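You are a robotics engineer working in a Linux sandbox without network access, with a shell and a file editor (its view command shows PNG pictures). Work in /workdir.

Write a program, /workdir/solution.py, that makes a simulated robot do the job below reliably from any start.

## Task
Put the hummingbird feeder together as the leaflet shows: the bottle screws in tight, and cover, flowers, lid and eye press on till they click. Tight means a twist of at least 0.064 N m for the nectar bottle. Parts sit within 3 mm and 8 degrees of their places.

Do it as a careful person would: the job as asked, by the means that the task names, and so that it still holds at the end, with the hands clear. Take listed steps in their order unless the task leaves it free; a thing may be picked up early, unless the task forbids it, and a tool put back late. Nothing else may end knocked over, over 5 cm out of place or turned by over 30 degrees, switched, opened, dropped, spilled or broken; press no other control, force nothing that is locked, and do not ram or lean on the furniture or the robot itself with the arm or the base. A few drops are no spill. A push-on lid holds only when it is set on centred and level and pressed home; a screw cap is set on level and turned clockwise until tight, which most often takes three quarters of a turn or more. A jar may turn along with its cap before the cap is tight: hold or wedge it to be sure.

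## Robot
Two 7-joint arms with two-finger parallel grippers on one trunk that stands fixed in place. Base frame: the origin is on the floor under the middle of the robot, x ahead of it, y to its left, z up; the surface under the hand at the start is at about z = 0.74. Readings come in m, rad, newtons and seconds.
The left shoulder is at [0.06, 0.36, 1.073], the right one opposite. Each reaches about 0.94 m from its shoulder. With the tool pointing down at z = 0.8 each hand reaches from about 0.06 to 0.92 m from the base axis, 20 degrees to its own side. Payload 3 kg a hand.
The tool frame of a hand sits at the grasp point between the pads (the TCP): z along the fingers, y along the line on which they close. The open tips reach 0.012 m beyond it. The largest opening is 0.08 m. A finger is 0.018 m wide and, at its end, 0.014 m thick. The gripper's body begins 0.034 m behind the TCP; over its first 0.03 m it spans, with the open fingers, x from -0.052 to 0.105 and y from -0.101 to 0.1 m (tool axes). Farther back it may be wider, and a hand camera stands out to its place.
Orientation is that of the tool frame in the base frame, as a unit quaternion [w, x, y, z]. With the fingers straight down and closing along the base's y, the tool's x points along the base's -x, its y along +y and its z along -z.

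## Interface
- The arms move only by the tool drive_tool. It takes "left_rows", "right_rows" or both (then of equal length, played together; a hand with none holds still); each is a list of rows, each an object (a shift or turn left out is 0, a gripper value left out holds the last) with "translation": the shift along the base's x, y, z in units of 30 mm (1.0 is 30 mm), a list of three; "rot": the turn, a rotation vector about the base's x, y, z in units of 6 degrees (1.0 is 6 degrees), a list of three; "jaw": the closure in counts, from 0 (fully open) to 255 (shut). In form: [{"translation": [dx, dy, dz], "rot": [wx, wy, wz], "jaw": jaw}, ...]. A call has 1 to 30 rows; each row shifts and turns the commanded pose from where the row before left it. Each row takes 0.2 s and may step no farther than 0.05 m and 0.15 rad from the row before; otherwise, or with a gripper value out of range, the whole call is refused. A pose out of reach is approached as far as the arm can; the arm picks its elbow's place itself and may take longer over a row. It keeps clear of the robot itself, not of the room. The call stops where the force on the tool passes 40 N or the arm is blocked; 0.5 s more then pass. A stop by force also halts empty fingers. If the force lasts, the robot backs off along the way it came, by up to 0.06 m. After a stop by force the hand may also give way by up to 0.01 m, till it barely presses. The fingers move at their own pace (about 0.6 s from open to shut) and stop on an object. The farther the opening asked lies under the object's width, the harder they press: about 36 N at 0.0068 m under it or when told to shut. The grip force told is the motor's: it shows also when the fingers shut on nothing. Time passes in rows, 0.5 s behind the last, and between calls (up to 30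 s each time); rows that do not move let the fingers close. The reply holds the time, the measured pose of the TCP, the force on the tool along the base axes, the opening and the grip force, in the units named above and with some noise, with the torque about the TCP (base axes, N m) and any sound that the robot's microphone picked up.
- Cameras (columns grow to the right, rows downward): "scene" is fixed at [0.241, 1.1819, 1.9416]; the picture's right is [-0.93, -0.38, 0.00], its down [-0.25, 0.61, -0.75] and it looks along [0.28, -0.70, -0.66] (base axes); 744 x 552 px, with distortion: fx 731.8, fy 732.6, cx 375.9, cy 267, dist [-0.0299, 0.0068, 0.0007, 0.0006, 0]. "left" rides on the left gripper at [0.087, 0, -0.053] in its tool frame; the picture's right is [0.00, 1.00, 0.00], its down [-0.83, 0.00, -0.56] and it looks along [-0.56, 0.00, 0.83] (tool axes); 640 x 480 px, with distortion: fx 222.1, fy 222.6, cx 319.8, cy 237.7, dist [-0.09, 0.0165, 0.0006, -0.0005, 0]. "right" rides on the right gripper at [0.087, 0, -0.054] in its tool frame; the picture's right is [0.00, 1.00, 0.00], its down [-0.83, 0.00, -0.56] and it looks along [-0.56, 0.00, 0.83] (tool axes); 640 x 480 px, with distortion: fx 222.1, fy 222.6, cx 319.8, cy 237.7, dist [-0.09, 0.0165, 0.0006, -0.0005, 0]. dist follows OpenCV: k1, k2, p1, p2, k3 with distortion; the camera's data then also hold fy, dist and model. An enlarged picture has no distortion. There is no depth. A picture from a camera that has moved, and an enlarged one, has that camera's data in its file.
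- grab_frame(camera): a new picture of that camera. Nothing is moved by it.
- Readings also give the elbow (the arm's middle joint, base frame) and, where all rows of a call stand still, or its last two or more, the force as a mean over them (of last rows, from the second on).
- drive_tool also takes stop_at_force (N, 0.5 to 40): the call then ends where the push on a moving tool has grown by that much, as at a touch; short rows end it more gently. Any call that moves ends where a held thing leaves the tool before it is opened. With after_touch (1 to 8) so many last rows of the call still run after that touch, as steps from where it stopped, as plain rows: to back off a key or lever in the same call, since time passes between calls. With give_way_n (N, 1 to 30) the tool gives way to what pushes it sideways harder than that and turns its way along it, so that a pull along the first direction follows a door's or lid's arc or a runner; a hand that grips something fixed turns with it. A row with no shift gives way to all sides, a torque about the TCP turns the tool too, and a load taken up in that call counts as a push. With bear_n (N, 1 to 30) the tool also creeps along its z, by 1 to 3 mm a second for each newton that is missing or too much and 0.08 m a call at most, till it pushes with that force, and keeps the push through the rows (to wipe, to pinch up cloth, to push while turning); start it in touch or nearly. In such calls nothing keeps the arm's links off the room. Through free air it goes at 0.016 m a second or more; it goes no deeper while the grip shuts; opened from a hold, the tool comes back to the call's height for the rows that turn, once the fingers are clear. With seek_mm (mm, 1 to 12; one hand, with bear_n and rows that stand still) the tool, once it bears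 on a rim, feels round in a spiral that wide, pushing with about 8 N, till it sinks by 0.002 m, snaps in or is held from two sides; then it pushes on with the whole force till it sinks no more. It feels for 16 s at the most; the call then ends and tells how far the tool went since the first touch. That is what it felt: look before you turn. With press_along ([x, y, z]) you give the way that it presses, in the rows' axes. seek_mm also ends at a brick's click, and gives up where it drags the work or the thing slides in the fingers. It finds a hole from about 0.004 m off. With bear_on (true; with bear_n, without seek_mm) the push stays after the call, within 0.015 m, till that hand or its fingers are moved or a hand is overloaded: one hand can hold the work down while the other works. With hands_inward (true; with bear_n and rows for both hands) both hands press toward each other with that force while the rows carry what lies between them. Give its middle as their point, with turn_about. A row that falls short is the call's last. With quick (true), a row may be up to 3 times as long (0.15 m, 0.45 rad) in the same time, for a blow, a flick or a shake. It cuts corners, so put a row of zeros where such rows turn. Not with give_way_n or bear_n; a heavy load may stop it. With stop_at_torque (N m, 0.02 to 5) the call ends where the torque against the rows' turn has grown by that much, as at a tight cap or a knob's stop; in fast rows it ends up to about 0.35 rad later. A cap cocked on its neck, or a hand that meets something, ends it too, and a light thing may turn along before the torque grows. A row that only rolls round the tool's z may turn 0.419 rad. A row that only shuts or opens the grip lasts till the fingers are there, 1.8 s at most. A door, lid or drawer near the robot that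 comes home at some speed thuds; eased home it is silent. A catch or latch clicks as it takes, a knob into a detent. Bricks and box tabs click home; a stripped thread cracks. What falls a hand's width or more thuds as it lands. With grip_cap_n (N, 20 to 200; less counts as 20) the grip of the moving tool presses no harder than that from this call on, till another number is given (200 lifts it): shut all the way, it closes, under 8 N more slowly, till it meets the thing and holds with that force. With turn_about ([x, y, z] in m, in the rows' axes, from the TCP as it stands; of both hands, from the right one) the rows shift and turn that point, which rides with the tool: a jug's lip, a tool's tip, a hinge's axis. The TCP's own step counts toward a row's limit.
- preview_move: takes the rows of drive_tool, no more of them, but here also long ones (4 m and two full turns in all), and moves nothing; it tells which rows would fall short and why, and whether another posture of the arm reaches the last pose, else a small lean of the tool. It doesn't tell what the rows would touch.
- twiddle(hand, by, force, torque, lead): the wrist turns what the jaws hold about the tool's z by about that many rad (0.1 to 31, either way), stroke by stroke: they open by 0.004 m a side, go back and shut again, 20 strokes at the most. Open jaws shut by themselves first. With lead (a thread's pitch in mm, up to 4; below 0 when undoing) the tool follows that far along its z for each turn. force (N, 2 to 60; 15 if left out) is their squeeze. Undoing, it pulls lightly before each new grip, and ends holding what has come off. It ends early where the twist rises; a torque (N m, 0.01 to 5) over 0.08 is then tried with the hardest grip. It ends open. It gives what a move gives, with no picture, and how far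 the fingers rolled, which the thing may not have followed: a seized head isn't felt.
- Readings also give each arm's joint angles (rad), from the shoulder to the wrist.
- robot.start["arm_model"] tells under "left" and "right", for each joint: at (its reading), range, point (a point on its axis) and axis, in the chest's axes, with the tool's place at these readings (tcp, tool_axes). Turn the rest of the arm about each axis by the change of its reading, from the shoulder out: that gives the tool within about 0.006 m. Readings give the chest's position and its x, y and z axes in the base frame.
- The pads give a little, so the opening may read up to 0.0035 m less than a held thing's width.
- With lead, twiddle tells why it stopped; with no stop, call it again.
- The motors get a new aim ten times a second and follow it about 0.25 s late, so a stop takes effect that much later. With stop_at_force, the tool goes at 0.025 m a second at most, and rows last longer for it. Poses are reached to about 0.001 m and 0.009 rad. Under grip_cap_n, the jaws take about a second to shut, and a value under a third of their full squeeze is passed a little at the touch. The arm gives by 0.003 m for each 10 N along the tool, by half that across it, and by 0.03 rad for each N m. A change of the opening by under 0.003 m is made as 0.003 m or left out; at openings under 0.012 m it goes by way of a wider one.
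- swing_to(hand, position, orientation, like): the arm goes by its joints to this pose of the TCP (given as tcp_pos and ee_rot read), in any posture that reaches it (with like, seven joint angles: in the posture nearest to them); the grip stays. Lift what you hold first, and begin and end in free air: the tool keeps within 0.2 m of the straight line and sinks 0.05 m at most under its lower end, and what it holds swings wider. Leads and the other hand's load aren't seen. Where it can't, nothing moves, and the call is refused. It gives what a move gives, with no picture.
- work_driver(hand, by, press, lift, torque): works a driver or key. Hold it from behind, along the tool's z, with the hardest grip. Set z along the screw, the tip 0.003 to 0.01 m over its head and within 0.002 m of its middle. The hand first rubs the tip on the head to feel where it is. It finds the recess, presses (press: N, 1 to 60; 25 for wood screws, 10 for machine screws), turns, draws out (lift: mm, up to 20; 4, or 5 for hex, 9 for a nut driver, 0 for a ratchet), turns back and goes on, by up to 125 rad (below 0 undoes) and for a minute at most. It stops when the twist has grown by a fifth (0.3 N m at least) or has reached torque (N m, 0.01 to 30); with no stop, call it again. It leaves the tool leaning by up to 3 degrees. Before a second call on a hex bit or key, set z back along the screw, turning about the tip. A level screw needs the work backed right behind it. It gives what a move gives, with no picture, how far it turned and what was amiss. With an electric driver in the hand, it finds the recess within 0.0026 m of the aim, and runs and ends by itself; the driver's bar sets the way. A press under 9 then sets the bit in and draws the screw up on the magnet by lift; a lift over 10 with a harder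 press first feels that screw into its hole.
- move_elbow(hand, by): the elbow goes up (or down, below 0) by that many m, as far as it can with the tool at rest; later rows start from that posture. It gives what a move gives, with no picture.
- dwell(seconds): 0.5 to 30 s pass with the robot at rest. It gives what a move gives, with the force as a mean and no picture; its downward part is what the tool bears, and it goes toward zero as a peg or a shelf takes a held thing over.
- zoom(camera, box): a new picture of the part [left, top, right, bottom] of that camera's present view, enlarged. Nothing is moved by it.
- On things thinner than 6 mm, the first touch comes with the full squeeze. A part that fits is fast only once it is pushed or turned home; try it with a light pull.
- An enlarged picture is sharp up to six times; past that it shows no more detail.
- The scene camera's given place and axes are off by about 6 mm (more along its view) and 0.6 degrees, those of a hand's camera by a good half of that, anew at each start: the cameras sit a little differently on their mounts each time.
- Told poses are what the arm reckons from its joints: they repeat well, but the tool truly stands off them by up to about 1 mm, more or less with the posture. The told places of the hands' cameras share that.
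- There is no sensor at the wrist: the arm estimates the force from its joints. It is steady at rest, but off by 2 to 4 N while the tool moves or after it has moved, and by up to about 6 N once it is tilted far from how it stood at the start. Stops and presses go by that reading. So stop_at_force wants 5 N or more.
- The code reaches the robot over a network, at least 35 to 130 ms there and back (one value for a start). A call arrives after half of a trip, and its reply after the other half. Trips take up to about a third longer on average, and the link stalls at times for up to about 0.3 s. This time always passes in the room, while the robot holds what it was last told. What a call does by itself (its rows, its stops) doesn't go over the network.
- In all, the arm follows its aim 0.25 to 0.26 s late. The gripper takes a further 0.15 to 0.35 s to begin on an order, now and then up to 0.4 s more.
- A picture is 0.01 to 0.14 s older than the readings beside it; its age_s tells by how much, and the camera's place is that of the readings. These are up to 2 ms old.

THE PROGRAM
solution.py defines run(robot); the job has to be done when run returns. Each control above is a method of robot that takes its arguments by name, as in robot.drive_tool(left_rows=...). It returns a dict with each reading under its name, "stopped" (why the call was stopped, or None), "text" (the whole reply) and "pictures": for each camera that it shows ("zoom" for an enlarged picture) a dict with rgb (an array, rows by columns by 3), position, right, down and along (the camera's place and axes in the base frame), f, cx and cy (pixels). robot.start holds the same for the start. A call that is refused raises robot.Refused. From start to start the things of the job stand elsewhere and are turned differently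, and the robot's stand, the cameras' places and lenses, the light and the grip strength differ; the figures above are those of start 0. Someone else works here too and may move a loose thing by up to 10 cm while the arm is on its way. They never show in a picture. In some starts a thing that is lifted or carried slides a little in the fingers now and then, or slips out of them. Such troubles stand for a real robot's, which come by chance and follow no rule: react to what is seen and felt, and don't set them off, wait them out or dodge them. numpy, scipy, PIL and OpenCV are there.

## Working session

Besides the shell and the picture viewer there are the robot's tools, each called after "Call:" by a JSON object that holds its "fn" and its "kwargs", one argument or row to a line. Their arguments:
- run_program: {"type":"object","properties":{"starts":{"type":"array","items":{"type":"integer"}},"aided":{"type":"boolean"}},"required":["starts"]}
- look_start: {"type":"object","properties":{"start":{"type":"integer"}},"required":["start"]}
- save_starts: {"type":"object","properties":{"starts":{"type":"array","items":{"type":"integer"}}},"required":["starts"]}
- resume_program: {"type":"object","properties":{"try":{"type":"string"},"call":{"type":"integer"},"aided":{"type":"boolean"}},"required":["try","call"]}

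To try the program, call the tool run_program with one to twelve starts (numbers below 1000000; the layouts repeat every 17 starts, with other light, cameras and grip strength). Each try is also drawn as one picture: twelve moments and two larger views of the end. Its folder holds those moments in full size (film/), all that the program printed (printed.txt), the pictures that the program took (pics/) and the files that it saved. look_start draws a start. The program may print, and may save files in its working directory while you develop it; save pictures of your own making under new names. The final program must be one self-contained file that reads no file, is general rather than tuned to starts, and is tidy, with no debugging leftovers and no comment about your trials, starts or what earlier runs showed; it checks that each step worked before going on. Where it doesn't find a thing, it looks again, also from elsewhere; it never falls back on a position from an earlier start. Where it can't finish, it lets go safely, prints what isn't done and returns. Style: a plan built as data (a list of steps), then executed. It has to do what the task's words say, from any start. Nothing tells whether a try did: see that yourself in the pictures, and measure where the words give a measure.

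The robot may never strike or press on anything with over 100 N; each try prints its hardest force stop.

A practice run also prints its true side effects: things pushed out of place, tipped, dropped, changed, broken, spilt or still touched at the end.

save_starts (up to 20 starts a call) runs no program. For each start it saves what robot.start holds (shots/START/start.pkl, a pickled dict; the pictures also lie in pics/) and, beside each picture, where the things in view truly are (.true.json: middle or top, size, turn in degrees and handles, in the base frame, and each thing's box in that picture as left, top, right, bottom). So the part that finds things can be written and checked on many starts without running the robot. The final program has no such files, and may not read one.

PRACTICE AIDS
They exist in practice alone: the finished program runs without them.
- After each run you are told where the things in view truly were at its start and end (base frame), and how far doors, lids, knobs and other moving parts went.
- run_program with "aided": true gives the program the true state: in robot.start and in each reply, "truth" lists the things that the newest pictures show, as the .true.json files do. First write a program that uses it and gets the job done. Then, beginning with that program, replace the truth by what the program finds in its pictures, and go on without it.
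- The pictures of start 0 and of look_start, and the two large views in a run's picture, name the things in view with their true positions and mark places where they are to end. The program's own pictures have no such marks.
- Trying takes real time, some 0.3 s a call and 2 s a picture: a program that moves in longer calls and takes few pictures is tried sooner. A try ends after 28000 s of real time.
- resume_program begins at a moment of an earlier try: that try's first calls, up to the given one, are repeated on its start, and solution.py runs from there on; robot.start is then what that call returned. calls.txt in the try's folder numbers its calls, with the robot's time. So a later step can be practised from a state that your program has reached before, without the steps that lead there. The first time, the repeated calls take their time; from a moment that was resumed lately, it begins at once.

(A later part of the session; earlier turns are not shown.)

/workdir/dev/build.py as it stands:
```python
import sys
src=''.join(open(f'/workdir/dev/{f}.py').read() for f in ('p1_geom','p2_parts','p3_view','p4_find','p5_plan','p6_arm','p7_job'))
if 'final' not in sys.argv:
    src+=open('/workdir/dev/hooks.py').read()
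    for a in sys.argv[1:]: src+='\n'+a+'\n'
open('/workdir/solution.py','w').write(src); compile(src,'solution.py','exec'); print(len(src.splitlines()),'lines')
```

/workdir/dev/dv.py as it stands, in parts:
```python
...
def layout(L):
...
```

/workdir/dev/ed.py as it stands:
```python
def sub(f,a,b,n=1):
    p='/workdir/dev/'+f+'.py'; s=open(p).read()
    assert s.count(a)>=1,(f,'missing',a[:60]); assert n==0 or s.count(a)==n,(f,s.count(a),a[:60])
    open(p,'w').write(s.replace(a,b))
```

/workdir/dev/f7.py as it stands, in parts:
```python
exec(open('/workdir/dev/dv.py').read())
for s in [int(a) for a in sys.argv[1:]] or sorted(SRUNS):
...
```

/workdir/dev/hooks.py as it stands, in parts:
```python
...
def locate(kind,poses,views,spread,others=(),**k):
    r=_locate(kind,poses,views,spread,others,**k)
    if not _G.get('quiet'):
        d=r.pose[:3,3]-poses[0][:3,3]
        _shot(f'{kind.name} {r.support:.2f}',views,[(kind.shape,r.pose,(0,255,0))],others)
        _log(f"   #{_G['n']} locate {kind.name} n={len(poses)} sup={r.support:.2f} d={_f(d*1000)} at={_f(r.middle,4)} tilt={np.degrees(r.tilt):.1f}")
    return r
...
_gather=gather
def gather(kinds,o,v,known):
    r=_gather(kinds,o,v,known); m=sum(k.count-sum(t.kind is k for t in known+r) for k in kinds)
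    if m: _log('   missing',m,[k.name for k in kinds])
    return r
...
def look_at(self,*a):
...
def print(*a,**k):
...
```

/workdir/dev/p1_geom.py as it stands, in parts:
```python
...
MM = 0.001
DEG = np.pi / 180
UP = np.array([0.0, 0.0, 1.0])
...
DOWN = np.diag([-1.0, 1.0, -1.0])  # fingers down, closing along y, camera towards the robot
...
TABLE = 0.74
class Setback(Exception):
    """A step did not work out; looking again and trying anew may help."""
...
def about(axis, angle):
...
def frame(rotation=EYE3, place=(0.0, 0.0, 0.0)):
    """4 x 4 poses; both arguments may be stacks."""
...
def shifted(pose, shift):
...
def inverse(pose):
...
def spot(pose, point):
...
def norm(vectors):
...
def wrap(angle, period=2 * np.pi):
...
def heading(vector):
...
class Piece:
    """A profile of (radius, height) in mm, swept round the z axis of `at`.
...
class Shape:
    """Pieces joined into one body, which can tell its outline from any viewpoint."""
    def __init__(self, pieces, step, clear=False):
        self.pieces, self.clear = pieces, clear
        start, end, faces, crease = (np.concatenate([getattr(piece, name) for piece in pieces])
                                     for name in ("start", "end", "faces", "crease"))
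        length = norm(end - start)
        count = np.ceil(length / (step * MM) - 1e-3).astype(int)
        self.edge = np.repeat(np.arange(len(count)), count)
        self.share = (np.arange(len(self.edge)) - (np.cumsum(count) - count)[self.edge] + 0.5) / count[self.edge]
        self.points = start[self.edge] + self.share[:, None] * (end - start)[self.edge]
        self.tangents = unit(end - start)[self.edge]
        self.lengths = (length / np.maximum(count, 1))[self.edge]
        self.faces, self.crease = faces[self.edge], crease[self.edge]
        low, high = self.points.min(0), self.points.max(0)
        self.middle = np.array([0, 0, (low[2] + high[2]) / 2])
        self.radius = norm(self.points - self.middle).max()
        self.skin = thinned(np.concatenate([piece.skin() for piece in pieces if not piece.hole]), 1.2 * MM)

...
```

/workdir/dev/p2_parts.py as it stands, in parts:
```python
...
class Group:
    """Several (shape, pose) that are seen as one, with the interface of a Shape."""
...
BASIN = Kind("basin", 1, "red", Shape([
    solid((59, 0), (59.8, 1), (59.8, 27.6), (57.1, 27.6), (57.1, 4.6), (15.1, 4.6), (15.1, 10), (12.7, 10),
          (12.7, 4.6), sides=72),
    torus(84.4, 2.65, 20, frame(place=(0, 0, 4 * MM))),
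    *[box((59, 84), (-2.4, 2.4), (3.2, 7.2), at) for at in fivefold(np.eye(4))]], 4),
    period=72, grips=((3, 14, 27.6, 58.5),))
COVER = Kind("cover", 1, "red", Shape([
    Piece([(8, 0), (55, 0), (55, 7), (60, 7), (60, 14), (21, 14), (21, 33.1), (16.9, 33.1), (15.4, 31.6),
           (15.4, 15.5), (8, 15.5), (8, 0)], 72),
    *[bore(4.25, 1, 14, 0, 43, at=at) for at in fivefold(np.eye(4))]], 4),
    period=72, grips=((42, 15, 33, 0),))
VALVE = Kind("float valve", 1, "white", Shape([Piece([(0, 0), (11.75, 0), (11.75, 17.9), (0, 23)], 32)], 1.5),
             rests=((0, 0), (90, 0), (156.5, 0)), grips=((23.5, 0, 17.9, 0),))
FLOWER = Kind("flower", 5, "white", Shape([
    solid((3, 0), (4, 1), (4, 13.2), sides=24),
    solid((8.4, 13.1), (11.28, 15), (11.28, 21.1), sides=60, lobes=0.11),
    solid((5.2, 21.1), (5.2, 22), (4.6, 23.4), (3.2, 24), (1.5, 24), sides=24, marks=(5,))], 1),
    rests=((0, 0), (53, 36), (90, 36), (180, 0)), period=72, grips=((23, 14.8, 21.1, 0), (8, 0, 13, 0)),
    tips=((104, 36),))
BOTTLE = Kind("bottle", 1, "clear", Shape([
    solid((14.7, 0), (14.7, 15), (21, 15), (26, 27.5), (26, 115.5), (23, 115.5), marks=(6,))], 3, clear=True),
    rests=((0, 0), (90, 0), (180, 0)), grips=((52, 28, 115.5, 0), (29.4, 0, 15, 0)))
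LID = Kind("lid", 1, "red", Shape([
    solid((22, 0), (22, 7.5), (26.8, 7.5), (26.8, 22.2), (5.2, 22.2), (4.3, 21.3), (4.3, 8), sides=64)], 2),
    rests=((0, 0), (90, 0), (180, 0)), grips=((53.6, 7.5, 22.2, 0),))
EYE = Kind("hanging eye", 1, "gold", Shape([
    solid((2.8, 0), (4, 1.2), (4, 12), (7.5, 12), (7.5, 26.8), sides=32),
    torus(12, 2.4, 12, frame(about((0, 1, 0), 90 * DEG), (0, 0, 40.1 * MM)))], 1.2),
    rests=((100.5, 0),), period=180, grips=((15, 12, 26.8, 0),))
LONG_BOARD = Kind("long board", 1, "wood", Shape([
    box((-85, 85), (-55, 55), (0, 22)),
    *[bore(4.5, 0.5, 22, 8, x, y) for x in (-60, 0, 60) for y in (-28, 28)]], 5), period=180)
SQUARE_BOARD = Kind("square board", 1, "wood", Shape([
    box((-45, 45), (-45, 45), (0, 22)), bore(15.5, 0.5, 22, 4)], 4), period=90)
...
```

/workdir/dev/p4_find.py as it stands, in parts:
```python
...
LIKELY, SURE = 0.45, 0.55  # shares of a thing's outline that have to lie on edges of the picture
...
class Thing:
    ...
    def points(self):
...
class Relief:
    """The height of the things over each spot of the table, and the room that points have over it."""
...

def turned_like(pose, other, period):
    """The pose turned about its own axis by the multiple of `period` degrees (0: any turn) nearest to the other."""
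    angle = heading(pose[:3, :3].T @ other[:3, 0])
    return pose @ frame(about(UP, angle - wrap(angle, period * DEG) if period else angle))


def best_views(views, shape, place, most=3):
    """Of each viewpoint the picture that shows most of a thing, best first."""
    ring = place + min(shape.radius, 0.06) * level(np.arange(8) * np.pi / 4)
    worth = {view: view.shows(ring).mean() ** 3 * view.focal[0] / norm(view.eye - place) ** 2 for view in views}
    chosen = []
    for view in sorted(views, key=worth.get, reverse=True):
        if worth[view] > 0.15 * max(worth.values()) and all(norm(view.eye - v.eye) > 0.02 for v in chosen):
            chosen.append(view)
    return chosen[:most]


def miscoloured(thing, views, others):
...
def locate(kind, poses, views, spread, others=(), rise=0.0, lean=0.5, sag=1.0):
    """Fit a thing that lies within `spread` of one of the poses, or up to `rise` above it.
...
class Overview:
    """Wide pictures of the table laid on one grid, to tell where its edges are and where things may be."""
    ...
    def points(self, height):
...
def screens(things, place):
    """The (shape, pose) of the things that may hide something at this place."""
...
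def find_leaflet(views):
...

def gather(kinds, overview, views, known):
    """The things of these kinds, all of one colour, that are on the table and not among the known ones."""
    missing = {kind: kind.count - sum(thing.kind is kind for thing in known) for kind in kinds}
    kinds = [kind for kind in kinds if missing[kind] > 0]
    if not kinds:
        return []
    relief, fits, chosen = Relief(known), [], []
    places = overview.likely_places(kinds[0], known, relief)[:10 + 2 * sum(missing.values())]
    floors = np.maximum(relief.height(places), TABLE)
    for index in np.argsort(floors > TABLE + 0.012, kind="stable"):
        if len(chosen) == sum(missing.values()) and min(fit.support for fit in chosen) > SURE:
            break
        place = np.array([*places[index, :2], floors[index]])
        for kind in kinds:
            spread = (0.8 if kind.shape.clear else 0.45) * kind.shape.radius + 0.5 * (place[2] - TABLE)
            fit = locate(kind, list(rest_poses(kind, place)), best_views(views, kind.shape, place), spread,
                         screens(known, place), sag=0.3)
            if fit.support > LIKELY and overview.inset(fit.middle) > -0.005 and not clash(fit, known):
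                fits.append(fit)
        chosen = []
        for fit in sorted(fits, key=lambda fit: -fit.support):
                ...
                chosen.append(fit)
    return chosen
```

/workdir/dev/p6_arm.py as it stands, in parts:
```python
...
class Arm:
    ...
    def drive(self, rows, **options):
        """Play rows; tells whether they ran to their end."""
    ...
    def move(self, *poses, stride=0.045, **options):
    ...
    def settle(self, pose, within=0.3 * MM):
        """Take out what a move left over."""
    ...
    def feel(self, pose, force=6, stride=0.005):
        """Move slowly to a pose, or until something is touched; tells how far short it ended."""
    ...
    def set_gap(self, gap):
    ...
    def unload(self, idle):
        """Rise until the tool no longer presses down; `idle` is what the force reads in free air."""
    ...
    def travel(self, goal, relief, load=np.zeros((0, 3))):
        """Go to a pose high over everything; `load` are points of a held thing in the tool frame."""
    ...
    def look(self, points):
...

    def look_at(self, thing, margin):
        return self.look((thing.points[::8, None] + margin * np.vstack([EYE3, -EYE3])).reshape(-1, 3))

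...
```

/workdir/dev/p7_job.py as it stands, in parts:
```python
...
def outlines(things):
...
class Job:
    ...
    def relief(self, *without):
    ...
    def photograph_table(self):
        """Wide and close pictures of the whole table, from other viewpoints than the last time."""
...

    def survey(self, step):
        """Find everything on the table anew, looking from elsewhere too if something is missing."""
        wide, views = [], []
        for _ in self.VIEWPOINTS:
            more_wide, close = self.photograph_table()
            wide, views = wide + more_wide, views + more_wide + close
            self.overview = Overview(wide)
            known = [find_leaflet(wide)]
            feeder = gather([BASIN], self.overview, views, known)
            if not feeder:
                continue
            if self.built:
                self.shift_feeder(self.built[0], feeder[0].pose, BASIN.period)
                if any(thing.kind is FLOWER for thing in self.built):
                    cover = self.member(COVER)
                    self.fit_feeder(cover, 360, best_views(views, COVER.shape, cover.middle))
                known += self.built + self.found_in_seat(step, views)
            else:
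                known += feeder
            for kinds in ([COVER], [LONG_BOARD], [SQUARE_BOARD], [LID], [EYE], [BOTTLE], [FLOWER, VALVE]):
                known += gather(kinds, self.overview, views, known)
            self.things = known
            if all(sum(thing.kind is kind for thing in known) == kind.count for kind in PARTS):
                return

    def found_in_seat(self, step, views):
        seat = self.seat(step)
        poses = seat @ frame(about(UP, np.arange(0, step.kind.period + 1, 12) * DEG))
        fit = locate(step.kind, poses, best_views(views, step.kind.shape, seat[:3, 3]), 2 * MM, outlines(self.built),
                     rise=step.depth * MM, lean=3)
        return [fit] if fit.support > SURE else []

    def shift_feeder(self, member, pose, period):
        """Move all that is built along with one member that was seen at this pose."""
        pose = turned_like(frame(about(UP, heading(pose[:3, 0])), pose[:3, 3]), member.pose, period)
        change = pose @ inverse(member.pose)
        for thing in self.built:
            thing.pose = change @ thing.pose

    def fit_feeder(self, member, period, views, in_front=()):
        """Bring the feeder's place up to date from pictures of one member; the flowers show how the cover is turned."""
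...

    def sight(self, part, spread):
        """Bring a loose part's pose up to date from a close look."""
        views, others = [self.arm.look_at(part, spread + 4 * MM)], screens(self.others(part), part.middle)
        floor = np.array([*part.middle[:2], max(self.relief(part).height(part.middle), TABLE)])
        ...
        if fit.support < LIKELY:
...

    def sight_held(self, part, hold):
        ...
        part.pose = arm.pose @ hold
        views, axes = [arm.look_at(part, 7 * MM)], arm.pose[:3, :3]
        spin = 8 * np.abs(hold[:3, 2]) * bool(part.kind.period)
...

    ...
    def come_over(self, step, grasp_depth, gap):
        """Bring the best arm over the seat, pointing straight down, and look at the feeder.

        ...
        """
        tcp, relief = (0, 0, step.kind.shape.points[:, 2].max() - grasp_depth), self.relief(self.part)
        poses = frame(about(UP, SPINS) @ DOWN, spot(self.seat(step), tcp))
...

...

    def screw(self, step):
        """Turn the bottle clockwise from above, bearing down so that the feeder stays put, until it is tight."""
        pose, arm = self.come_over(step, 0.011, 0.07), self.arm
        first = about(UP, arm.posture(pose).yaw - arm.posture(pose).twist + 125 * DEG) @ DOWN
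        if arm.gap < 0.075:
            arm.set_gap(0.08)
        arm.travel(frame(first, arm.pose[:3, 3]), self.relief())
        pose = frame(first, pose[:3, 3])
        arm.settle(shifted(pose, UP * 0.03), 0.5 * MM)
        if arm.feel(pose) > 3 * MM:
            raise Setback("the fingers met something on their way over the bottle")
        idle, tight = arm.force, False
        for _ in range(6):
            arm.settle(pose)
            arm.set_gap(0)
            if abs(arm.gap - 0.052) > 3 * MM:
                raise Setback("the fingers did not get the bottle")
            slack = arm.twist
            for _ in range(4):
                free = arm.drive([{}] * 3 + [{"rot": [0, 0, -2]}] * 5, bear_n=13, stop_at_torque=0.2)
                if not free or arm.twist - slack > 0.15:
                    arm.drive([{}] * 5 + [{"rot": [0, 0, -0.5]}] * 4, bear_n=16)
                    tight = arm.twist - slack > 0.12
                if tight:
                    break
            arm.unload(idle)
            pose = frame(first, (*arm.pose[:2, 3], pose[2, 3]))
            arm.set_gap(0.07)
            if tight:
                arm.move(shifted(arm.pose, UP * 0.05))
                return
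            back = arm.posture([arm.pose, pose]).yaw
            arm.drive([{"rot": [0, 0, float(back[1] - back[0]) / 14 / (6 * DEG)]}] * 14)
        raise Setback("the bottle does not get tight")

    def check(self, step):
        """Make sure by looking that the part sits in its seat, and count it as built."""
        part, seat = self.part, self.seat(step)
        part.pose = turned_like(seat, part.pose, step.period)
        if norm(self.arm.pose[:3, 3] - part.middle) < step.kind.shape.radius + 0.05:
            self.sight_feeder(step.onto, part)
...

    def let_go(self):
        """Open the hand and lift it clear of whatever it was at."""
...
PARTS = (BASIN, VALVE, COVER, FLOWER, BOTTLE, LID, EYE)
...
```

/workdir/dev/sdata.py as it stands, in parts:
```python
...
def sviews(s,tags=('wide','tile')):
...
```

View /tmp/a.png

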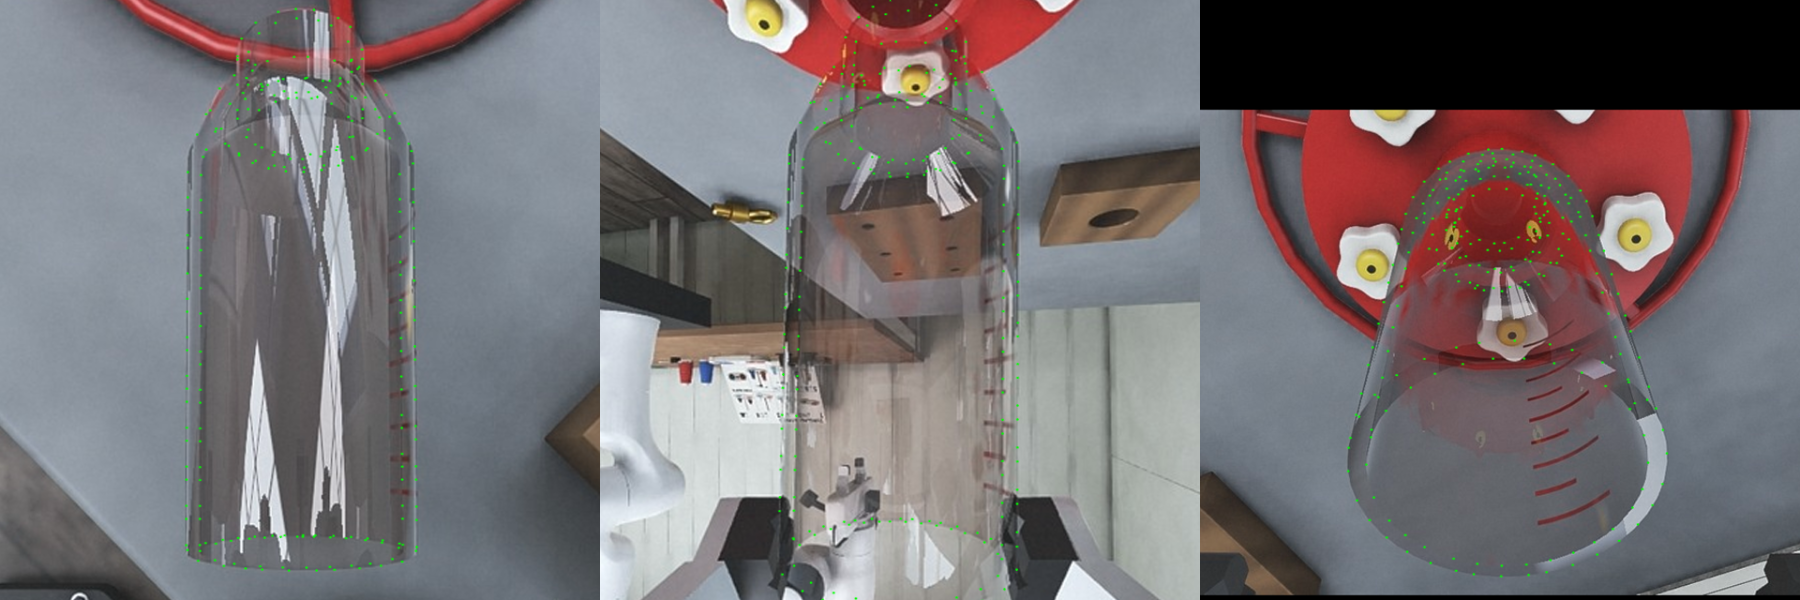

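```bash
cd /workdir/dev; cat f7.py; cat > h5.py <<'E'
exec(open('/workdir/dev/dv.py').read())
def K_(p,**k): return replace(BOTTLE,shape=Shape([Piece(p,**k)],3,clear=True))
B3=K_([(14.7,0),(14.7,15),(21,15),(26,27.5),(26,115.5),(23,115.5),(23,28)])
B4=K_([(14.7,0),(14.7,15),(21,15),(26,27.5),(26,115.5),(23,115.5),(23,28)],marks=(0,))
B5=K_([(14.7,0),(14.7,15),(21,15),(26,27.5),(26,115.5),(23,115.5),(23,28),(22.9,27.9)],marks=(0,))
for s in sorted(SRUNS):
    K,lo,hi=layout(s%17); V=sviews(s); b=[k for k in K if k.kind is BOTTLE][0]; oth=screens([k for k in K if k is not b],b.middle); r=[]
    for kind in (BOTTLE,B3,B4,B5):
        vs=best_views(V,kind.shape,b.middle); f=locate(kind,[b.pose],vs,.004,oth,sag=.3)
        flip=frame(about(UP,np.pi),b.middle)@frame(place=-b.middle)@b.pose
        g=locate(kind,[flip],vs,.015,oth,sag=.3); r.append(f'{f.support:.2f}/{g.support:.2f}')
    print(s%17,*r)
E
python h5.py
```

```text
exec(open('/workdir/dev/dv.py').read())
for s in [int(a) for a in sys.argv[1:]] or sorted(SRUNS):
    V=sviews(s); T=alltruth(s); t0=time.time()
    W=[v for v in V if v.tag=='wide']; O=Overview(W)
    known=[find_leaflet(W)]
    for kinds in ([BASIN],[COVER],[LONG_BOARD],[SQUARE_BOARD],[LID],[EYE],[BOTTLE],[FLOWER,VALVE]):
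        known+=gather(kinds,O,V,known)
    out=[]
    for th in known[1:]:
        if any(tk(t) is th.kind for t in T):
            d,t=nearest(T,th)
            if d>0.003 or abs(np.degrees(th.tilt)-t['tilt'])>4 or th.support<0.58: out.append(f"{th.kind.name} {d*1000:.0f} {np.degrees(th.tilt):.0f}/{t['tilt']} {th.support:.2f}")
    print(s,len(known),f'{time.time()-t0:.0f}s',out,flush=True)
    pickle.dump(([(k.kind.name,k.pose,k.support) for k in known],O.low,O.high),open(f'/workdir/dev/known{s%17}.pkl','wb'))
0 0.64/0.40 0.64/0.47 0.63/0.46 0.61/0.45
1 0.60/0.43 0.61/0.49 0.60/0.47 0.59/0.48
2 0.73/0.46 0.75/0.58 0.76/0.56 0.74/0.55
3 0.66/0.45 0.67/0.48 0.67/0.48 0.66/0.46
4 0.61/0.47 0.62/0.54 0.61/0.53 0.62/0.50
5 0.61/0.39 0.68/0.41 0.67/0.42 0.65/0.41
6 0.57/0.30 0.64/0.45 0.64/0.43 0.62/0.42
7 0.55/0.46 0.62/0.47 0.61/0.48 0.59/0.47
8 0.68/0.49 0.71/0.58 0.71/0.56 0.68/0.54
9 0.60/0.49 0.64/0.55 0.64/0.55 0.62/0.54
10 0.50/0.35 0.50/0.39 0.50/0.38 0.49/0.37
11 0.55/0.38 0.55/0.45 0.56/0.43 0.54/0.43
12 0.63/0.39 0.66/0.50 0.66/0.48 0.65/0.48
13 0.57/0.37 0.58/0.49 0.58/0.49 0.57/0.48
14 0.57/0.39 0.61/0.48 0.61/0.46 0.61/0.44
15 0.65/0.42 0.71/0.51 0.69/0.50 0.69/0.48
16 0.59/0.40 0.58/0.45 0.58/0.45 0.57/0.43
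```

```bash
cd /workdir/dev; python - <<'E'
from ed import sub
s=open('p7_job.py').read()
a=s.index("    def survey(self"); b=s.index("    def sight(self")
s=s[:a]+'''    def survey(self, step):
        """Find everything on the table anew, looking from elsewhere too if something is missing."""
        wide, views = [], []
        for least in (LIKELY, LIKELY - 0.04, LIKELY - 0.08):
            more_wide, close = self.photograph_table()
            wide, views = wide + more_wide, views + more_wide + close
            self.overview = Overview(wide)
            known = [find_leaflet(wide)]
            basins = gather([BASIN], self.overview, views, known, least)
            if not basins:
                continue
            if self.built:
                self.shift_feeder(self.built[0], basins[0].pose, BASIN.period)
                if any(thing.kind is FLOWER for thing in self.built):
                    cover = self.member(COVER)
                    self.fit_feeder(cover, 360, best_views(views, COVER.shape, cover.middle))
            known += self.built or basins
            for kinds in ([COVER], [LONG_BOARD], [SQUARE_BOARD], [LID], [EYE], [BOTTLE], [FLOWER, VALVE]):
                seated = [self.fit_in_seat(step, views)] if self.built and step.kind in kinds else []
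                known += gather(kinds, self.overview, views, known, least, seated)
            self.things = known
            if all(sum(thing.kind is kind for thing in known) == kind.count for kind in PARTS):
                return

    def fit_in_seat(self, step, views):
        """The best fit of the step's part in its seat or a little above it."""
        seat = self.seat(step)
        return locate(step.kind, spun(seat, step.kind.period, 9), best_views(views, step.kind.shape, seat[:3, 3]),
                      2 * MM, outlines(self.built), rise=step.depth * MM, lean=2)

    def shift_feeder(self, member, pose, period):
        """Move all that is built along with one member that was seen at this pose."""
        top = UP * member.kind.shape.top
        pose = turned_like(frame(about(UP, heading(pose[:3, 0])), spot(pose, top) - top), member.pose, period)
        change = pose @ inverse(member.pose)
        for thing in self.built:
            thing.pose = change @ thing.pose

    def seen_with(self, member):
        """One member of the feeder and those that help to tell where it is and how it is turned."""
        helpers = {COVER: (FLOWER,), BOTTLE: (COVER, FLOWER)}.get(member.kind, ())
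        return [member] + [thing for thing in self.built if thing.kind in helpers]

    def fit_feeder(self, member, period, views, in_front=()):
        """Bring the feeder's place up to date from pictures of one member."""
        seen = self.seen_with(member)
        kind = replace(member.kind, shape=Group([(thing.kind.shape, inverse(member.pose) @ thing.pose) for thing in seen]))
        poses = shifted(spun(member.pose, period, 6), UP * (TABLE - self.built[0].pose[2, 3]))
        others = outlines([thing for thing in [*self.built, *in_front] if thing not in seen])
        fit = locate(kind, poses, views, 9 * MM, others, lean=0.3)
        if fit.support < LIKELY:
            raise Setback("the feeder is not where it was")
        self.shift_feeder(member, fit.pose, period)

    def sight_feeder(self, kind, *in_front):
        member = self.member(kind)
        view = self.arm.look_at(np.concatenate([thing.points for thing in self.seen_with(member)]), 8 * MM)
        self.fit_feeder(member, kind.period, [view], in_front)

'''+s[b:]
s=s.replace("look_at(part, spread + 4 * MM)","look_at(part.points, spread + 4 * MM)").replace("look_at(part, 7 * MM)","look_at(part.points, 7 * MM)")
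s=s.replace("step.kind.shape.points[:, 2].max() - grasp_depth","step.kind.shape.top - grasp_depth")
a=s.index("    def screw(self"); b=s.index("    def let_go")
s=s[:a]+'''    def screw(self, step):
        """Turn the bottle clockwise from above, stroke by stroke, until it is tight."""
        pose, arm = self.come_over(step, 0.011, 0.07), self.arm
        posture = arm.posture(pose)
        pose = frame(about(UP, posture.yaw - posture.twist + 125 * DEG) @ DOWN, pose[:3, 3])
        if arm.gap < 0.075:
            arm.set_gap(0.08)
        arm.travel(frame(pose[:3, :3], arm.pose[:3, 3]), self.relief())
        arm.settle(shifted(pose, UP * 0.03), 0.5 * MM)
        if arm.feel(pose) > 3 * MM:
            raise Setback("the fingers met something on their way over the bottle")
        for _ in range(6):
            arm.settle(pose, 0.5 * MM)
            idle = arm.force
            arm.set_gap(0)
            if abs(arm.gap - 0.052) > 3 * MM:
                raise Setback("the fingers did not get the bottle")
            try:
                tight = any(self.turns_feeder_along() for _ in range(5))
            finally:
                arm.unload(idle)
            arm.set_gap(0.07)
            if tight:
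                arm.move(shifted(arm.pose, UP * 0.05))
                return
            pose = frame(pose[:3, :3], (*arm.pose[:2, 3], pose[2, 3]))
            back = arm.posture([arm.pose, pose]).yaw
            arm.drive([{"rot": [0, 0, float(back[1] - back[0]) / 14 / (6 * DEG)]}] * 14)
        raise Setback("the bottle does not get tight")

    def turns_feeder_along(self):
        """Turn the held bottle by 48 degrees, bearing down, and tell whether the feeder followed.

        Pressed onto the table so, the feeder stays put until the twist is several times what counts as tight.
        """
        cover = self.member(COVER)
        before = heading(cover.pose[:3, 0])
        self.arm.drive([{}] * 2 + [{"rot": [0, 0, -2]}] * 4, bear_n=15)
        self.sight_feeder(COVER)
        return abs(wrap(heading(cover.pose[:3, 0]) - before)) > 6 * DEG

    def check(self, step):
        """Make sure by looking that the part sits in its seat, and count it as built."""
        part = self.part
        part.pose = turned_like(self.seat(step), part.pose, step.period)
        if norm(self.arm.pose[:3, 3] - part.middle) < step.kind.shape.radius + 0.06:
            self.sight_feeder(step.onto, part)
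        else:
            self.come_over(step, -0.012, self.arm.gap)
        seat = self.seat(step)
        fit = self.fit_in_seat(step, [self.arm.look_at(part.points, 8 * MM)])
        if fit.support < 0.4 or norm(fit.middle - spot(seat, step.kind.shape.middle)) > 2.5 * MM or fit.tilt > 6 * DEG:
            raise Setback(f"the {step.kind.name} does not sit in its place")
        part.pose = frame(about(UP, heading(fit.pose[:3, 0])), seat[:3, 3]) if step.kind.period else seat
        self.built.append(part)

'''+s[b:]
open('p7_job.py','w').write(s)
sub('p6_arm',"""    def look_at(self, thing, margin):
        return self.look((thing.points[::8, None]""","""    def look_at(self, points, margin):
        return self.look((points[::8, None]""")
sub('p1_geom',"""        self.middle = np.array([0, 0, (low[2] + high[2]) / 2])
""","""        self.middle, self.top = np.array([0, 0, (low[2] + high[2]) / 2]), high[2]
""")
sub('p4_find',"""def turned_like(""","""def spun(pose, period, step):
    \"\"\"The pose turned about its own axis in steps through a period (degrees), half of it to either side.\"\"\"
    count = period // (2 * step)
    return pose @ frame(about(UP, np.arange(-count, count + 1) * step * DEG))


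def turned_like(""")
sub('p4_find',"""def gather(kinds, overview, views, known):
    \"\"\"The things of these kinds, all of one colour, that are on the table and not among the known ones.\"\"\"""","""def gather(kinds, overview, views, known, least, guesses=()):
    \"\"\"The things of these kinds, all of one colour, that are not among the known ones.

    They are the best fits with the `least` support or more, of those on the table and the guesses.
    \"\"\"""")
sub('p4_find',"relief, fits, chosen = Relief(known), [], []","relief, fits, chosen = Relief(known), [guess for guess in guesses if guess.support > least], []")
sub('p4_find',"min(fit.support for fit in chosen) > SURE:","all(fit.support > SURE + 0.2 * (fit in guesses) for fit in chosen):")
sub('p4_find',"if fit.support > LIKELY and overview","if fit.support > least and overview")
sub('p4_find',"""        chosen = []
        for fit in sorted(fits, key=lambda fit: -fit.support):
            if sum(other.kind is fit.kind for other in chosen) < missing[fit.kind] and all(
                    norm(other.middle - fit.middle) > fit.kind.shape.radius for other in chosen):
                chosen.append(fit)
    return chosen
""","""    return best_fits(fits, missing)
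""")
sub('p4_find',"""        if len(chosen) == sum(missing.values()) and all(""","""        chosen = best_fits(fits, missing)
        if len(chosen) == sum(missing.values()) and all(""")
sub('p4_find',"relief, fits, chosen = Relief(known), [guess for guess in guesses if guess.support > least], []","relief, fits = Relief(known), [guess for guess in guesses if guess.support > least]")
sub('p4_find',"def gather(","""def best_fits(fits, counts):
    \"\"\"The best fits that lie apart from each other, of each kind no more than its count.\"\"\"
    chosen = []
    for fit in sorted(fits, key=lambda fit: -fit.support):
        if sum(other.kind is fit.kind for other in chosen) < counts[fit.kind] and all(
                norm(other.middle - fit.middle) > fit.kind.shape.radius for other in chosen):
            chosen.append(fit)
    return chosen


def gather(""")
sub('hooks',"""def gather(kinds,o,v,known):
    r=_gather(kinds,o,v,known);""","""def gather(kinds,o,v,known,*a):
    r=_gather(kinds,o,v,known,*a);""")
sub('hooks',"d=r.pose[:3,3]-poses[0][:3,3]","d=r.pose[:3,3]-poses[len(poses)//2][:3,3]")
sub('hooks',"""tilt={np.degrees(r.tilt):.1f}")""","""tilt={np.degrees(r.tilt):.1f} yaw={np.degrees(heading(r.pose[:3,0])):.0f}")""")
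sub('f7',"gather(kinds,O,V,known)","gather(kinds,O,V,known,LIKELY)")
E
python build.py 'ATTEMPTS=3'
```

```text
1787 lines
```

Call:
{"fn": "run_program", "kwargs": {
  "starts": [48,37,38,40,42,44],
  "aided": true
}}

```text
start 48: the program ran to its end; ended at 269 s after 190 calls; force stops 0; side effects: none; picture: runs/024_start48/film.png
truly, at the start (base frame, m): feeder basin middle [0.687, -0.024, 0.754], turned 8.0 degrees; float valve middle [0.771, 0.19, 0.751], turned 117.0 degrees; feeder cover middle [0.788, 0.311, 0.757], turned 114.0 degrees; feeder flower middle [0.565, -0.408, 0.752], turned -100.0 degrees; feeder flower middle [0.707, -0.393, 0.752], turned 14.0 degrees; feeder flower middle [0.593, 0.112, 0.752], turned -8.0 degrees; feeder flower middle [0.587, -0.205, 0.752], turned 32.0 degrees; feeder flower middle [0.55, -0.128, 0.752], turned -119.0 degrees; nectar bottle middle [0.86, -0.034, 0.766], turned -1.0 degrees; bottle lid middle [0.653, 0.288, 0.751], turned 57.0 degrees; hanging eye middle [0.773, -0.35, 0.747], turned 150.0 degrees; parts board middle [0.67, -0.255, 0.751], turned -90.0 degrees; parts board middle [0.82, -0.225, 0.751], turned -90.0 degrees
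truly, at the end (base frame, m): feeder basin middle [0.687, -0.025, 0.754], turned 8.0 degrees; float valve middle [0.639, 0.163, 0.751], turned -10.0 degrees; feeder cover middle [0.788, 0.311, 0.757], turned 114.0 degrees; feeder flower middle [0.565, -0.408, 0.752], turned -100.0 degrees; feeder flower middle [0.707, -0.393, 0.752], turned 14.0 degrees; feeder flower middle [0.593, 0.112, 0.752], turned -8.0 degrees; feeder flower middle [0.587, -0.205, 0.752], turned 32.0 degrees; feeder flower middle [0.55, -0.128, 0.752], turned -119.0 degrees; nectar bottle middle [0.86, -0.034, 0.766], turned -1.0 degrees; bottle lid middle [0.653, 0.288, 0.751], turned 57.0 degrees; hanging eye middle [0.773, -0.35, 0.747], turned 150.0 degrees; parts board middle [0.67, -0.255, 0.751], turned -90.0 degrees
[62] setback: the float valve is not where it was
[148] setback: the left arm was stopped on its way
[262] setback: the float valve does not go in
[262] NOT done: set the float valve into the basin's ring
[262] NOT done: press the cover onto the basin
[262] NOT done: press flower 1 into the cover
[262] NOT done: press flower 2 into the cover
[262] NOT done: press flower 3 into the cover
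[262] NOT done: press flower 4 into the cover
[262] NOT done: press flower 5 into the cover
[262] NOT done: screw the bottle in tight
[262] NOT done: press the lid onto the bottle
[262] NOT done: press the eye into the lid
real 360 cpu 67 sim 268.9

start 37: the program ran to its end; ended at 655 s after 520 calls; force stops 0; side effects: none; picture: runs/024_start37/film.png
truly, at the start (base frame, m): feeder basin middle [0.772, 0.007, 0.754], turned -66.0 degrees; float valve middle [0.646, 0.228, 0.751], turned -15.0 degrees; feeder cover middle [0.799, 0.26, 0.757], turned 134.0 degrees; feeder flower middle [0.592, -0.3, 0.752], turned -144.0 degrees; feeder flower middle [0.56, -0.1, 0.752], turned 129.0 degrees; feeder flower middle [0.757, -0.416, 0.752], turned 38.0 degrees; feeder flower middle [0.559, -0.018, 0.752], turned 155.0 degrees; feeder flower middle [0.635, -0.163, 0.752], turned 179.0 degrees; nectar bottle middle [0.909, -0.24, 0.766], turned 65.0 degrees; bottle lid middle [0.579, 0.106, 0.751], turned -142.0 degrees; hanging eye middle [0.596, -0.226, 0.747], turned 98.0 degrees; parts board middle [0.693, -0.279, 0.751], turned -93.0 degrees; parts board middle [0.82, -0.225, 0.751], turned -90.0 degrees
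truly, at the end (base frame, m): feeder basin middle [0.698, 0.012, 0.754], turned -107.0 degrees; float valve middle [0.698, 0.011, 0.755], turned -83.0 degrees; feeder cover middle [0.698, 0.012, 0.777], turned 37.0 degrees; feeder flower middle [0.685, 0.052, 0.775], turned -84.0 degrees; feeder flower middle [0.685, -0.029, 0.775], turned 126.0 degrees; feeder flower middle [0.733, 0.037, 0.775], turned 54.0 degrees; feeder flower middle [0.733, -0.013, 0.775], turned 127.0 degrees; feeder flower middle [0.655, 0.011, 0.775], turned 126.0 degrees; nectar bottle middle [0.698, 0.012, 0.836], turned -133.0 degrees; bottle lid middle [0.698, 0.012, 0.898], turned -163.0 degrees; hanging eye middle [0.596, -0.226, 0.747], turned 98.0 degrees; parts board middle [0.693, -0.279, 0.751], turned -93.0 degrees
[514] setback: the hanging eye cannot be taken where it lies
[594] setback: the hanging eye cannot be taken where it lies
[641] setback: the hanging eye cannot be taken where it lies
[641] NOT done: press the eye into the lid
real 929 cpu 125 sim 655.0

start 38: the program ran to its end; ended at 633 s after 480 calls; force stops 0; side effects: none; picture: runs/024_start38/film.png
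truly, at the start (base frame, m): feeder basin middle [0.699, 0.156, 0.754], turned -94.0 degrees; float valve middle [0.614, 0.415, 0.751], turned 0.0 degrees; feeder cover middle [0.768, 0.411, 0.757], turned 99.0 degrees; feeder flower middle [0.637, 0.025, 0.752], turned 7.0 degrees; feeder flower middle [0.584, -0.212, 0.752], turned -128.0 degrees; feeder flower middle [0.824, 0.042, 0.752], turned -161.0 degrees; feeder flower middle [0.57, -0.097, 0.752], turned 90.0 degrees; feeder flower middle [0.825, -0.235, 0.752], turned -44.0 degrees; nectar bottle middle [0.876, 0.14, 0.766], turned 97.0 degrees; bottle lid middle [0.558, 0.285, 0.751], turned 91.0 degrees; hanging eye middle [0.542, -0.033, 0.747], turned 28.0 degrees; parts board middle [0.67, -0.105, 0.751], turned -90.0 degrees; parts board middle [0.82, -0.075, 0.751], turned -90.0 degrees
truly, at the end (base frame, m): feeder basin middle [0.701, 0.154, 0.754], turned -138.0 degrees; float valve middle [0.701, 0.154, 0.755], turned -75.0 degrees; feeder cover middle [0.701, 0.154, 0.777], turned 6.0 degrees; feeder flower middle [0.718, 0.114, 0.775], turned 26.0 degrees; feeder flower middle [0.71, 0.196, 0.775], turned 169.0 degrees; feeder flower middle [0.669, 0.125, 0.775], turned -120.0 degrees; feeder flower middle [0.663, 0.175, 0.775], turned 96.0 degrees; feeder flower middle [0.743, 0.158, 0.775], turned -122.0 degrees; nectar bottle middle [0.701, 0.154, 0.836], turned -150.0 degrees; bottle lid middle [0.701, 0.154, 0.898], turned 44.0 degrees; hanging eye middle [0.542, -0.033, 0.747], turned 28.0 degrees
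[542] setback: the hanging eye cannot be taken where it lies
[578] setback: the hanging eye cannot be taken where it lies
[622] setback: the hanging eye cannot be taken where it lies
[622] NOT done: press the eye into the lid
real 905 cpu 117 sim 633.2

start 40: the program ran to its end; ended at 644 s after 474 calls; force stops 0; side effects: none; picture: runs/024_start40/film.png
truly, at the start (base frame, m): feeder basin middle [0.825, 0.103, 0.754], turned 94.0 degrees; float valve middle [0.549, 0.096, 0.751], turned -175.0 degrees; feeder cover middle [0.844, 0.309, 0.757], turned -178.0 degrees; feeder flower middle [0.631, 0.035, 0.752], turned -147.0 degrees; feeder flower middle [0.68, -0.005, 0.752], turned -5.0 degrees; feeder flower middle [0.578, -0.13, 0.752], turned 106.0 degrees; feeder flower middle [0.591, 0.098, 0.752], turned 170.0 degrees; feeder flower middle [0.646, -0.291, 0.752], turned -21.0 degrees; nectar bottle middle [0.817, -0.27, 0.766], turned -5.0 degrees; bottle lid middle [0.716, 0.359, 0.751], turned 120.0 degrees; hanging eye middle [0.6, -0.025, 0.747], turned 131.0 degrees; parts board middle [0.67, -0.155, 0.751], turned -90.0 degrees; parts board middle [0.82, -0.125, 0.751], turned -90.0 degrees
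truly, at the end (base frame, m): feeder basin middle [0.59, 0.239, 0.754], turned -98.0 degrees; float valve middle [0.59, 0.239, 0.755], turned 151.0 degrees; feeder cover middle [0.59, 0.239, 0.777], turned -98.0 degrees; feeder flower middle [0.57, 0.277, 0.775], turned -151.0 degrees; feeder flower middle [0.62, 0.27, 0.775], turned -7.0 degrees; feeder flower middle [0.629, 0.221, 0.775], turned 135.0 degrees; feeder flower middle [0.548, 0.232, 0.775], turned 135.0 degrees; feeder flower middle [0.584, 0.197, 0.775], turned 64.0 degrees; nectar bottle middle [0.59, 0.239, 0.836], turned -116.0 degrees; bottle lid middle [0.59, 0.239, 0.898], turned 85.0 degrees; hanging eye middle [0.6, -0.025, 0.747], turned 131.0 degrees
[545] setback: the hanging eye cannot be taken where it lies
[581] setback: the hanging eye cannot be taken where it lies
[624] setback: the hanging eye cannot be taken where it lies
[624] NOT done: press the eye into the lid
real 929 cpu 135 sim 643.5

start 42: the program ran to its end; ended at 841 s after 603 calls; force stops 0; side effects: none; picture: runs/024_start42/film.png
truly, at the start (base frame, m): feeder basin middle [0.818, -0.004, 0.754], turned -145.0 degrees; float valve middle [0.584, -0.015, 0.751], turned -136.0 degrees; feeder cover middle [0.827, 0.22, 0.757], turned -168.0 degrees; feeder flower middle [0.671, -0.433, 0.752], turned 105.0 degrees; feeder flower middle [0.562, -0.275, 0.752], turned -64.0 degrees; feeder flower middle [0.795, -0.439, 0.752], turned 24.0 degrees; feeder flower middle [0.771, -0.287, 0.752], turned -173.0 degrees; feeder flower middle [0.786, -0.37, 0.752], turned 168.0 degrees; nectar bottle middle [0.533, -0.116, 0.766], turned -103.0 degrees; bottle lid middle [0.627, 0.196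, 0.751], turned -100.0 degrees; hanging eye middle [0.812, -0.316, 0.747], turned 81.0 degrees; parts board middle [0.685, -0.236, 0.751], turned -97.0 degrees; parts board middle [0.82, -0.225, 0.751], turned -90.0 degrees; leaflet middle [1.077, 0.018, 0.873], turned -94.0 degrees
truly, at the end (base frame, m): feeder basin middle [0.709, 0.058, 0.754], turned -162.0 degrees; float valve middle [0.709, 0.058, 0.755], turned 154.0 degrees; feeder cover middle [0.709, 0.058, 0.777], turned -162.0 degrees; feeder flower middle [0.683, 0.093, 0.775], turned 70.0 degrees; feeder flower middle [0.709, 0.015, 0.775], turned 1.0 degrees; feeder flower middle [0.734, 0.093, 0.775], turned 1.0 degrees; feeder flower middle [0.75, 0.045, 0.775], turned 72.0 degrees; feeder flower middle [0.668, 0.045, 0.775], turned 145.0 degrees; nectar bottle middle [0.709, 0.058, 0.836], turned -167.0 degrees; bottle lid middle [0.709, 0.058, 0.898], turned -99.0 degrees; hanging eye middle [0.812, -0.316, 0.747], turned 81.0 degrees; parts board middle [0.685, -0.236, 0.751], turned -97.0 degrees
[109] setback: the cover is not where it was
[524] setback: the right arm was stopped on its way
[742] setback: the hanging eye cannot be taken where it lies
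[778] setback: the hanging eye cannot be taken where it lies
[824] setback: the hanging eye cannot be taken where it lies
[824] NOT done: press the eye into the lid
real 1120 cpu 158 sim 840.8

start 44: the program ran to its end; ended at 690 s after 538 calls; force stops 0; side effects: none; picture: runs/024_start44/film.png
truly, at the start (base frame, m): feeder basin middle [0.74, 0.058, 0.754], turned -116.0 degrees; float valve middle [0.618, 0.228, 0.751], turned -26.0 degrees; feeder cover middle [0.796, 0.295, 0.757], turned 72.0 degrees; feeder flower middle [0.55, -0.331, 0.752], turned 13.0 degrees; feeder flower middle [0.73, -0.376, 0.752], turned -101.0 degrees; feeder flower middle [0.608, -0.405, 0.752], turned 175.0 degrees; feeder flower middle [0.565, 0.1, 0.752], turned 112.0 degrees; feeder flower middle [0.563, -0.219, 0.752], turned 167.0 degrees; nectar bottle middle [0.84, -0.324, 0.766], turned -149.0 degrees; bottle lid middle [0.562, -0.044, 0.751], turned -120.0 degrees; hanging eye middle [0.609, -0.137, 0.747], turned -8.0 degrees; parts board middle [0.67, -0.24, 0.751], turned -95.0 degrees; parts board middle [0.82, -0.225, 0.751], turned -90.0 degrees
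truly, at the end (base frame, m): feeder basin middle [0.693, 0.041, 0.754], turned -173.0 degrees; float valve middle [0.693, 0.041, 0.755], turned -85.0 degrees; feeder cover middle [0.693, 0.041, 0.777], turned 44.0 degrees; feeder flower middle [0.651, 0.035, 0.775], turned -8.0 degrees; feeder flower middle [0.675, 0.08, 0.775], turned -82.0 degrees; feeder flower middle [0.724, 0.071, 0.775], turned 134.0 degrees; feeder flower middle [0.731, 0.021, 0.775], turned -9.0 degrees; feeder flower middle [0.686, -0.001, 0.775], turned 133.0 degrees; nectar bottle middle [0.693, 0.041, 0.836], turned 51.0 degrees; bottle lid middle [0.693, 0.041, 0.898], turned -103.0 degrees; hanging eye middle [0.609, -0.137, 0.747], turned -8.0 degrees; parts board middle [0.67, -0.24, 0.751], turned -95.0 degrees
[559] setback: the hanging eye cannot be taken where it lies
[629] setback: the hanging eye cannot be taken where it lies
[677] setback: the hanging eye cannot be taken where it lies
[677] NOT done: press the eye into the lid
real 967 cpu 128 sim 690.2
```

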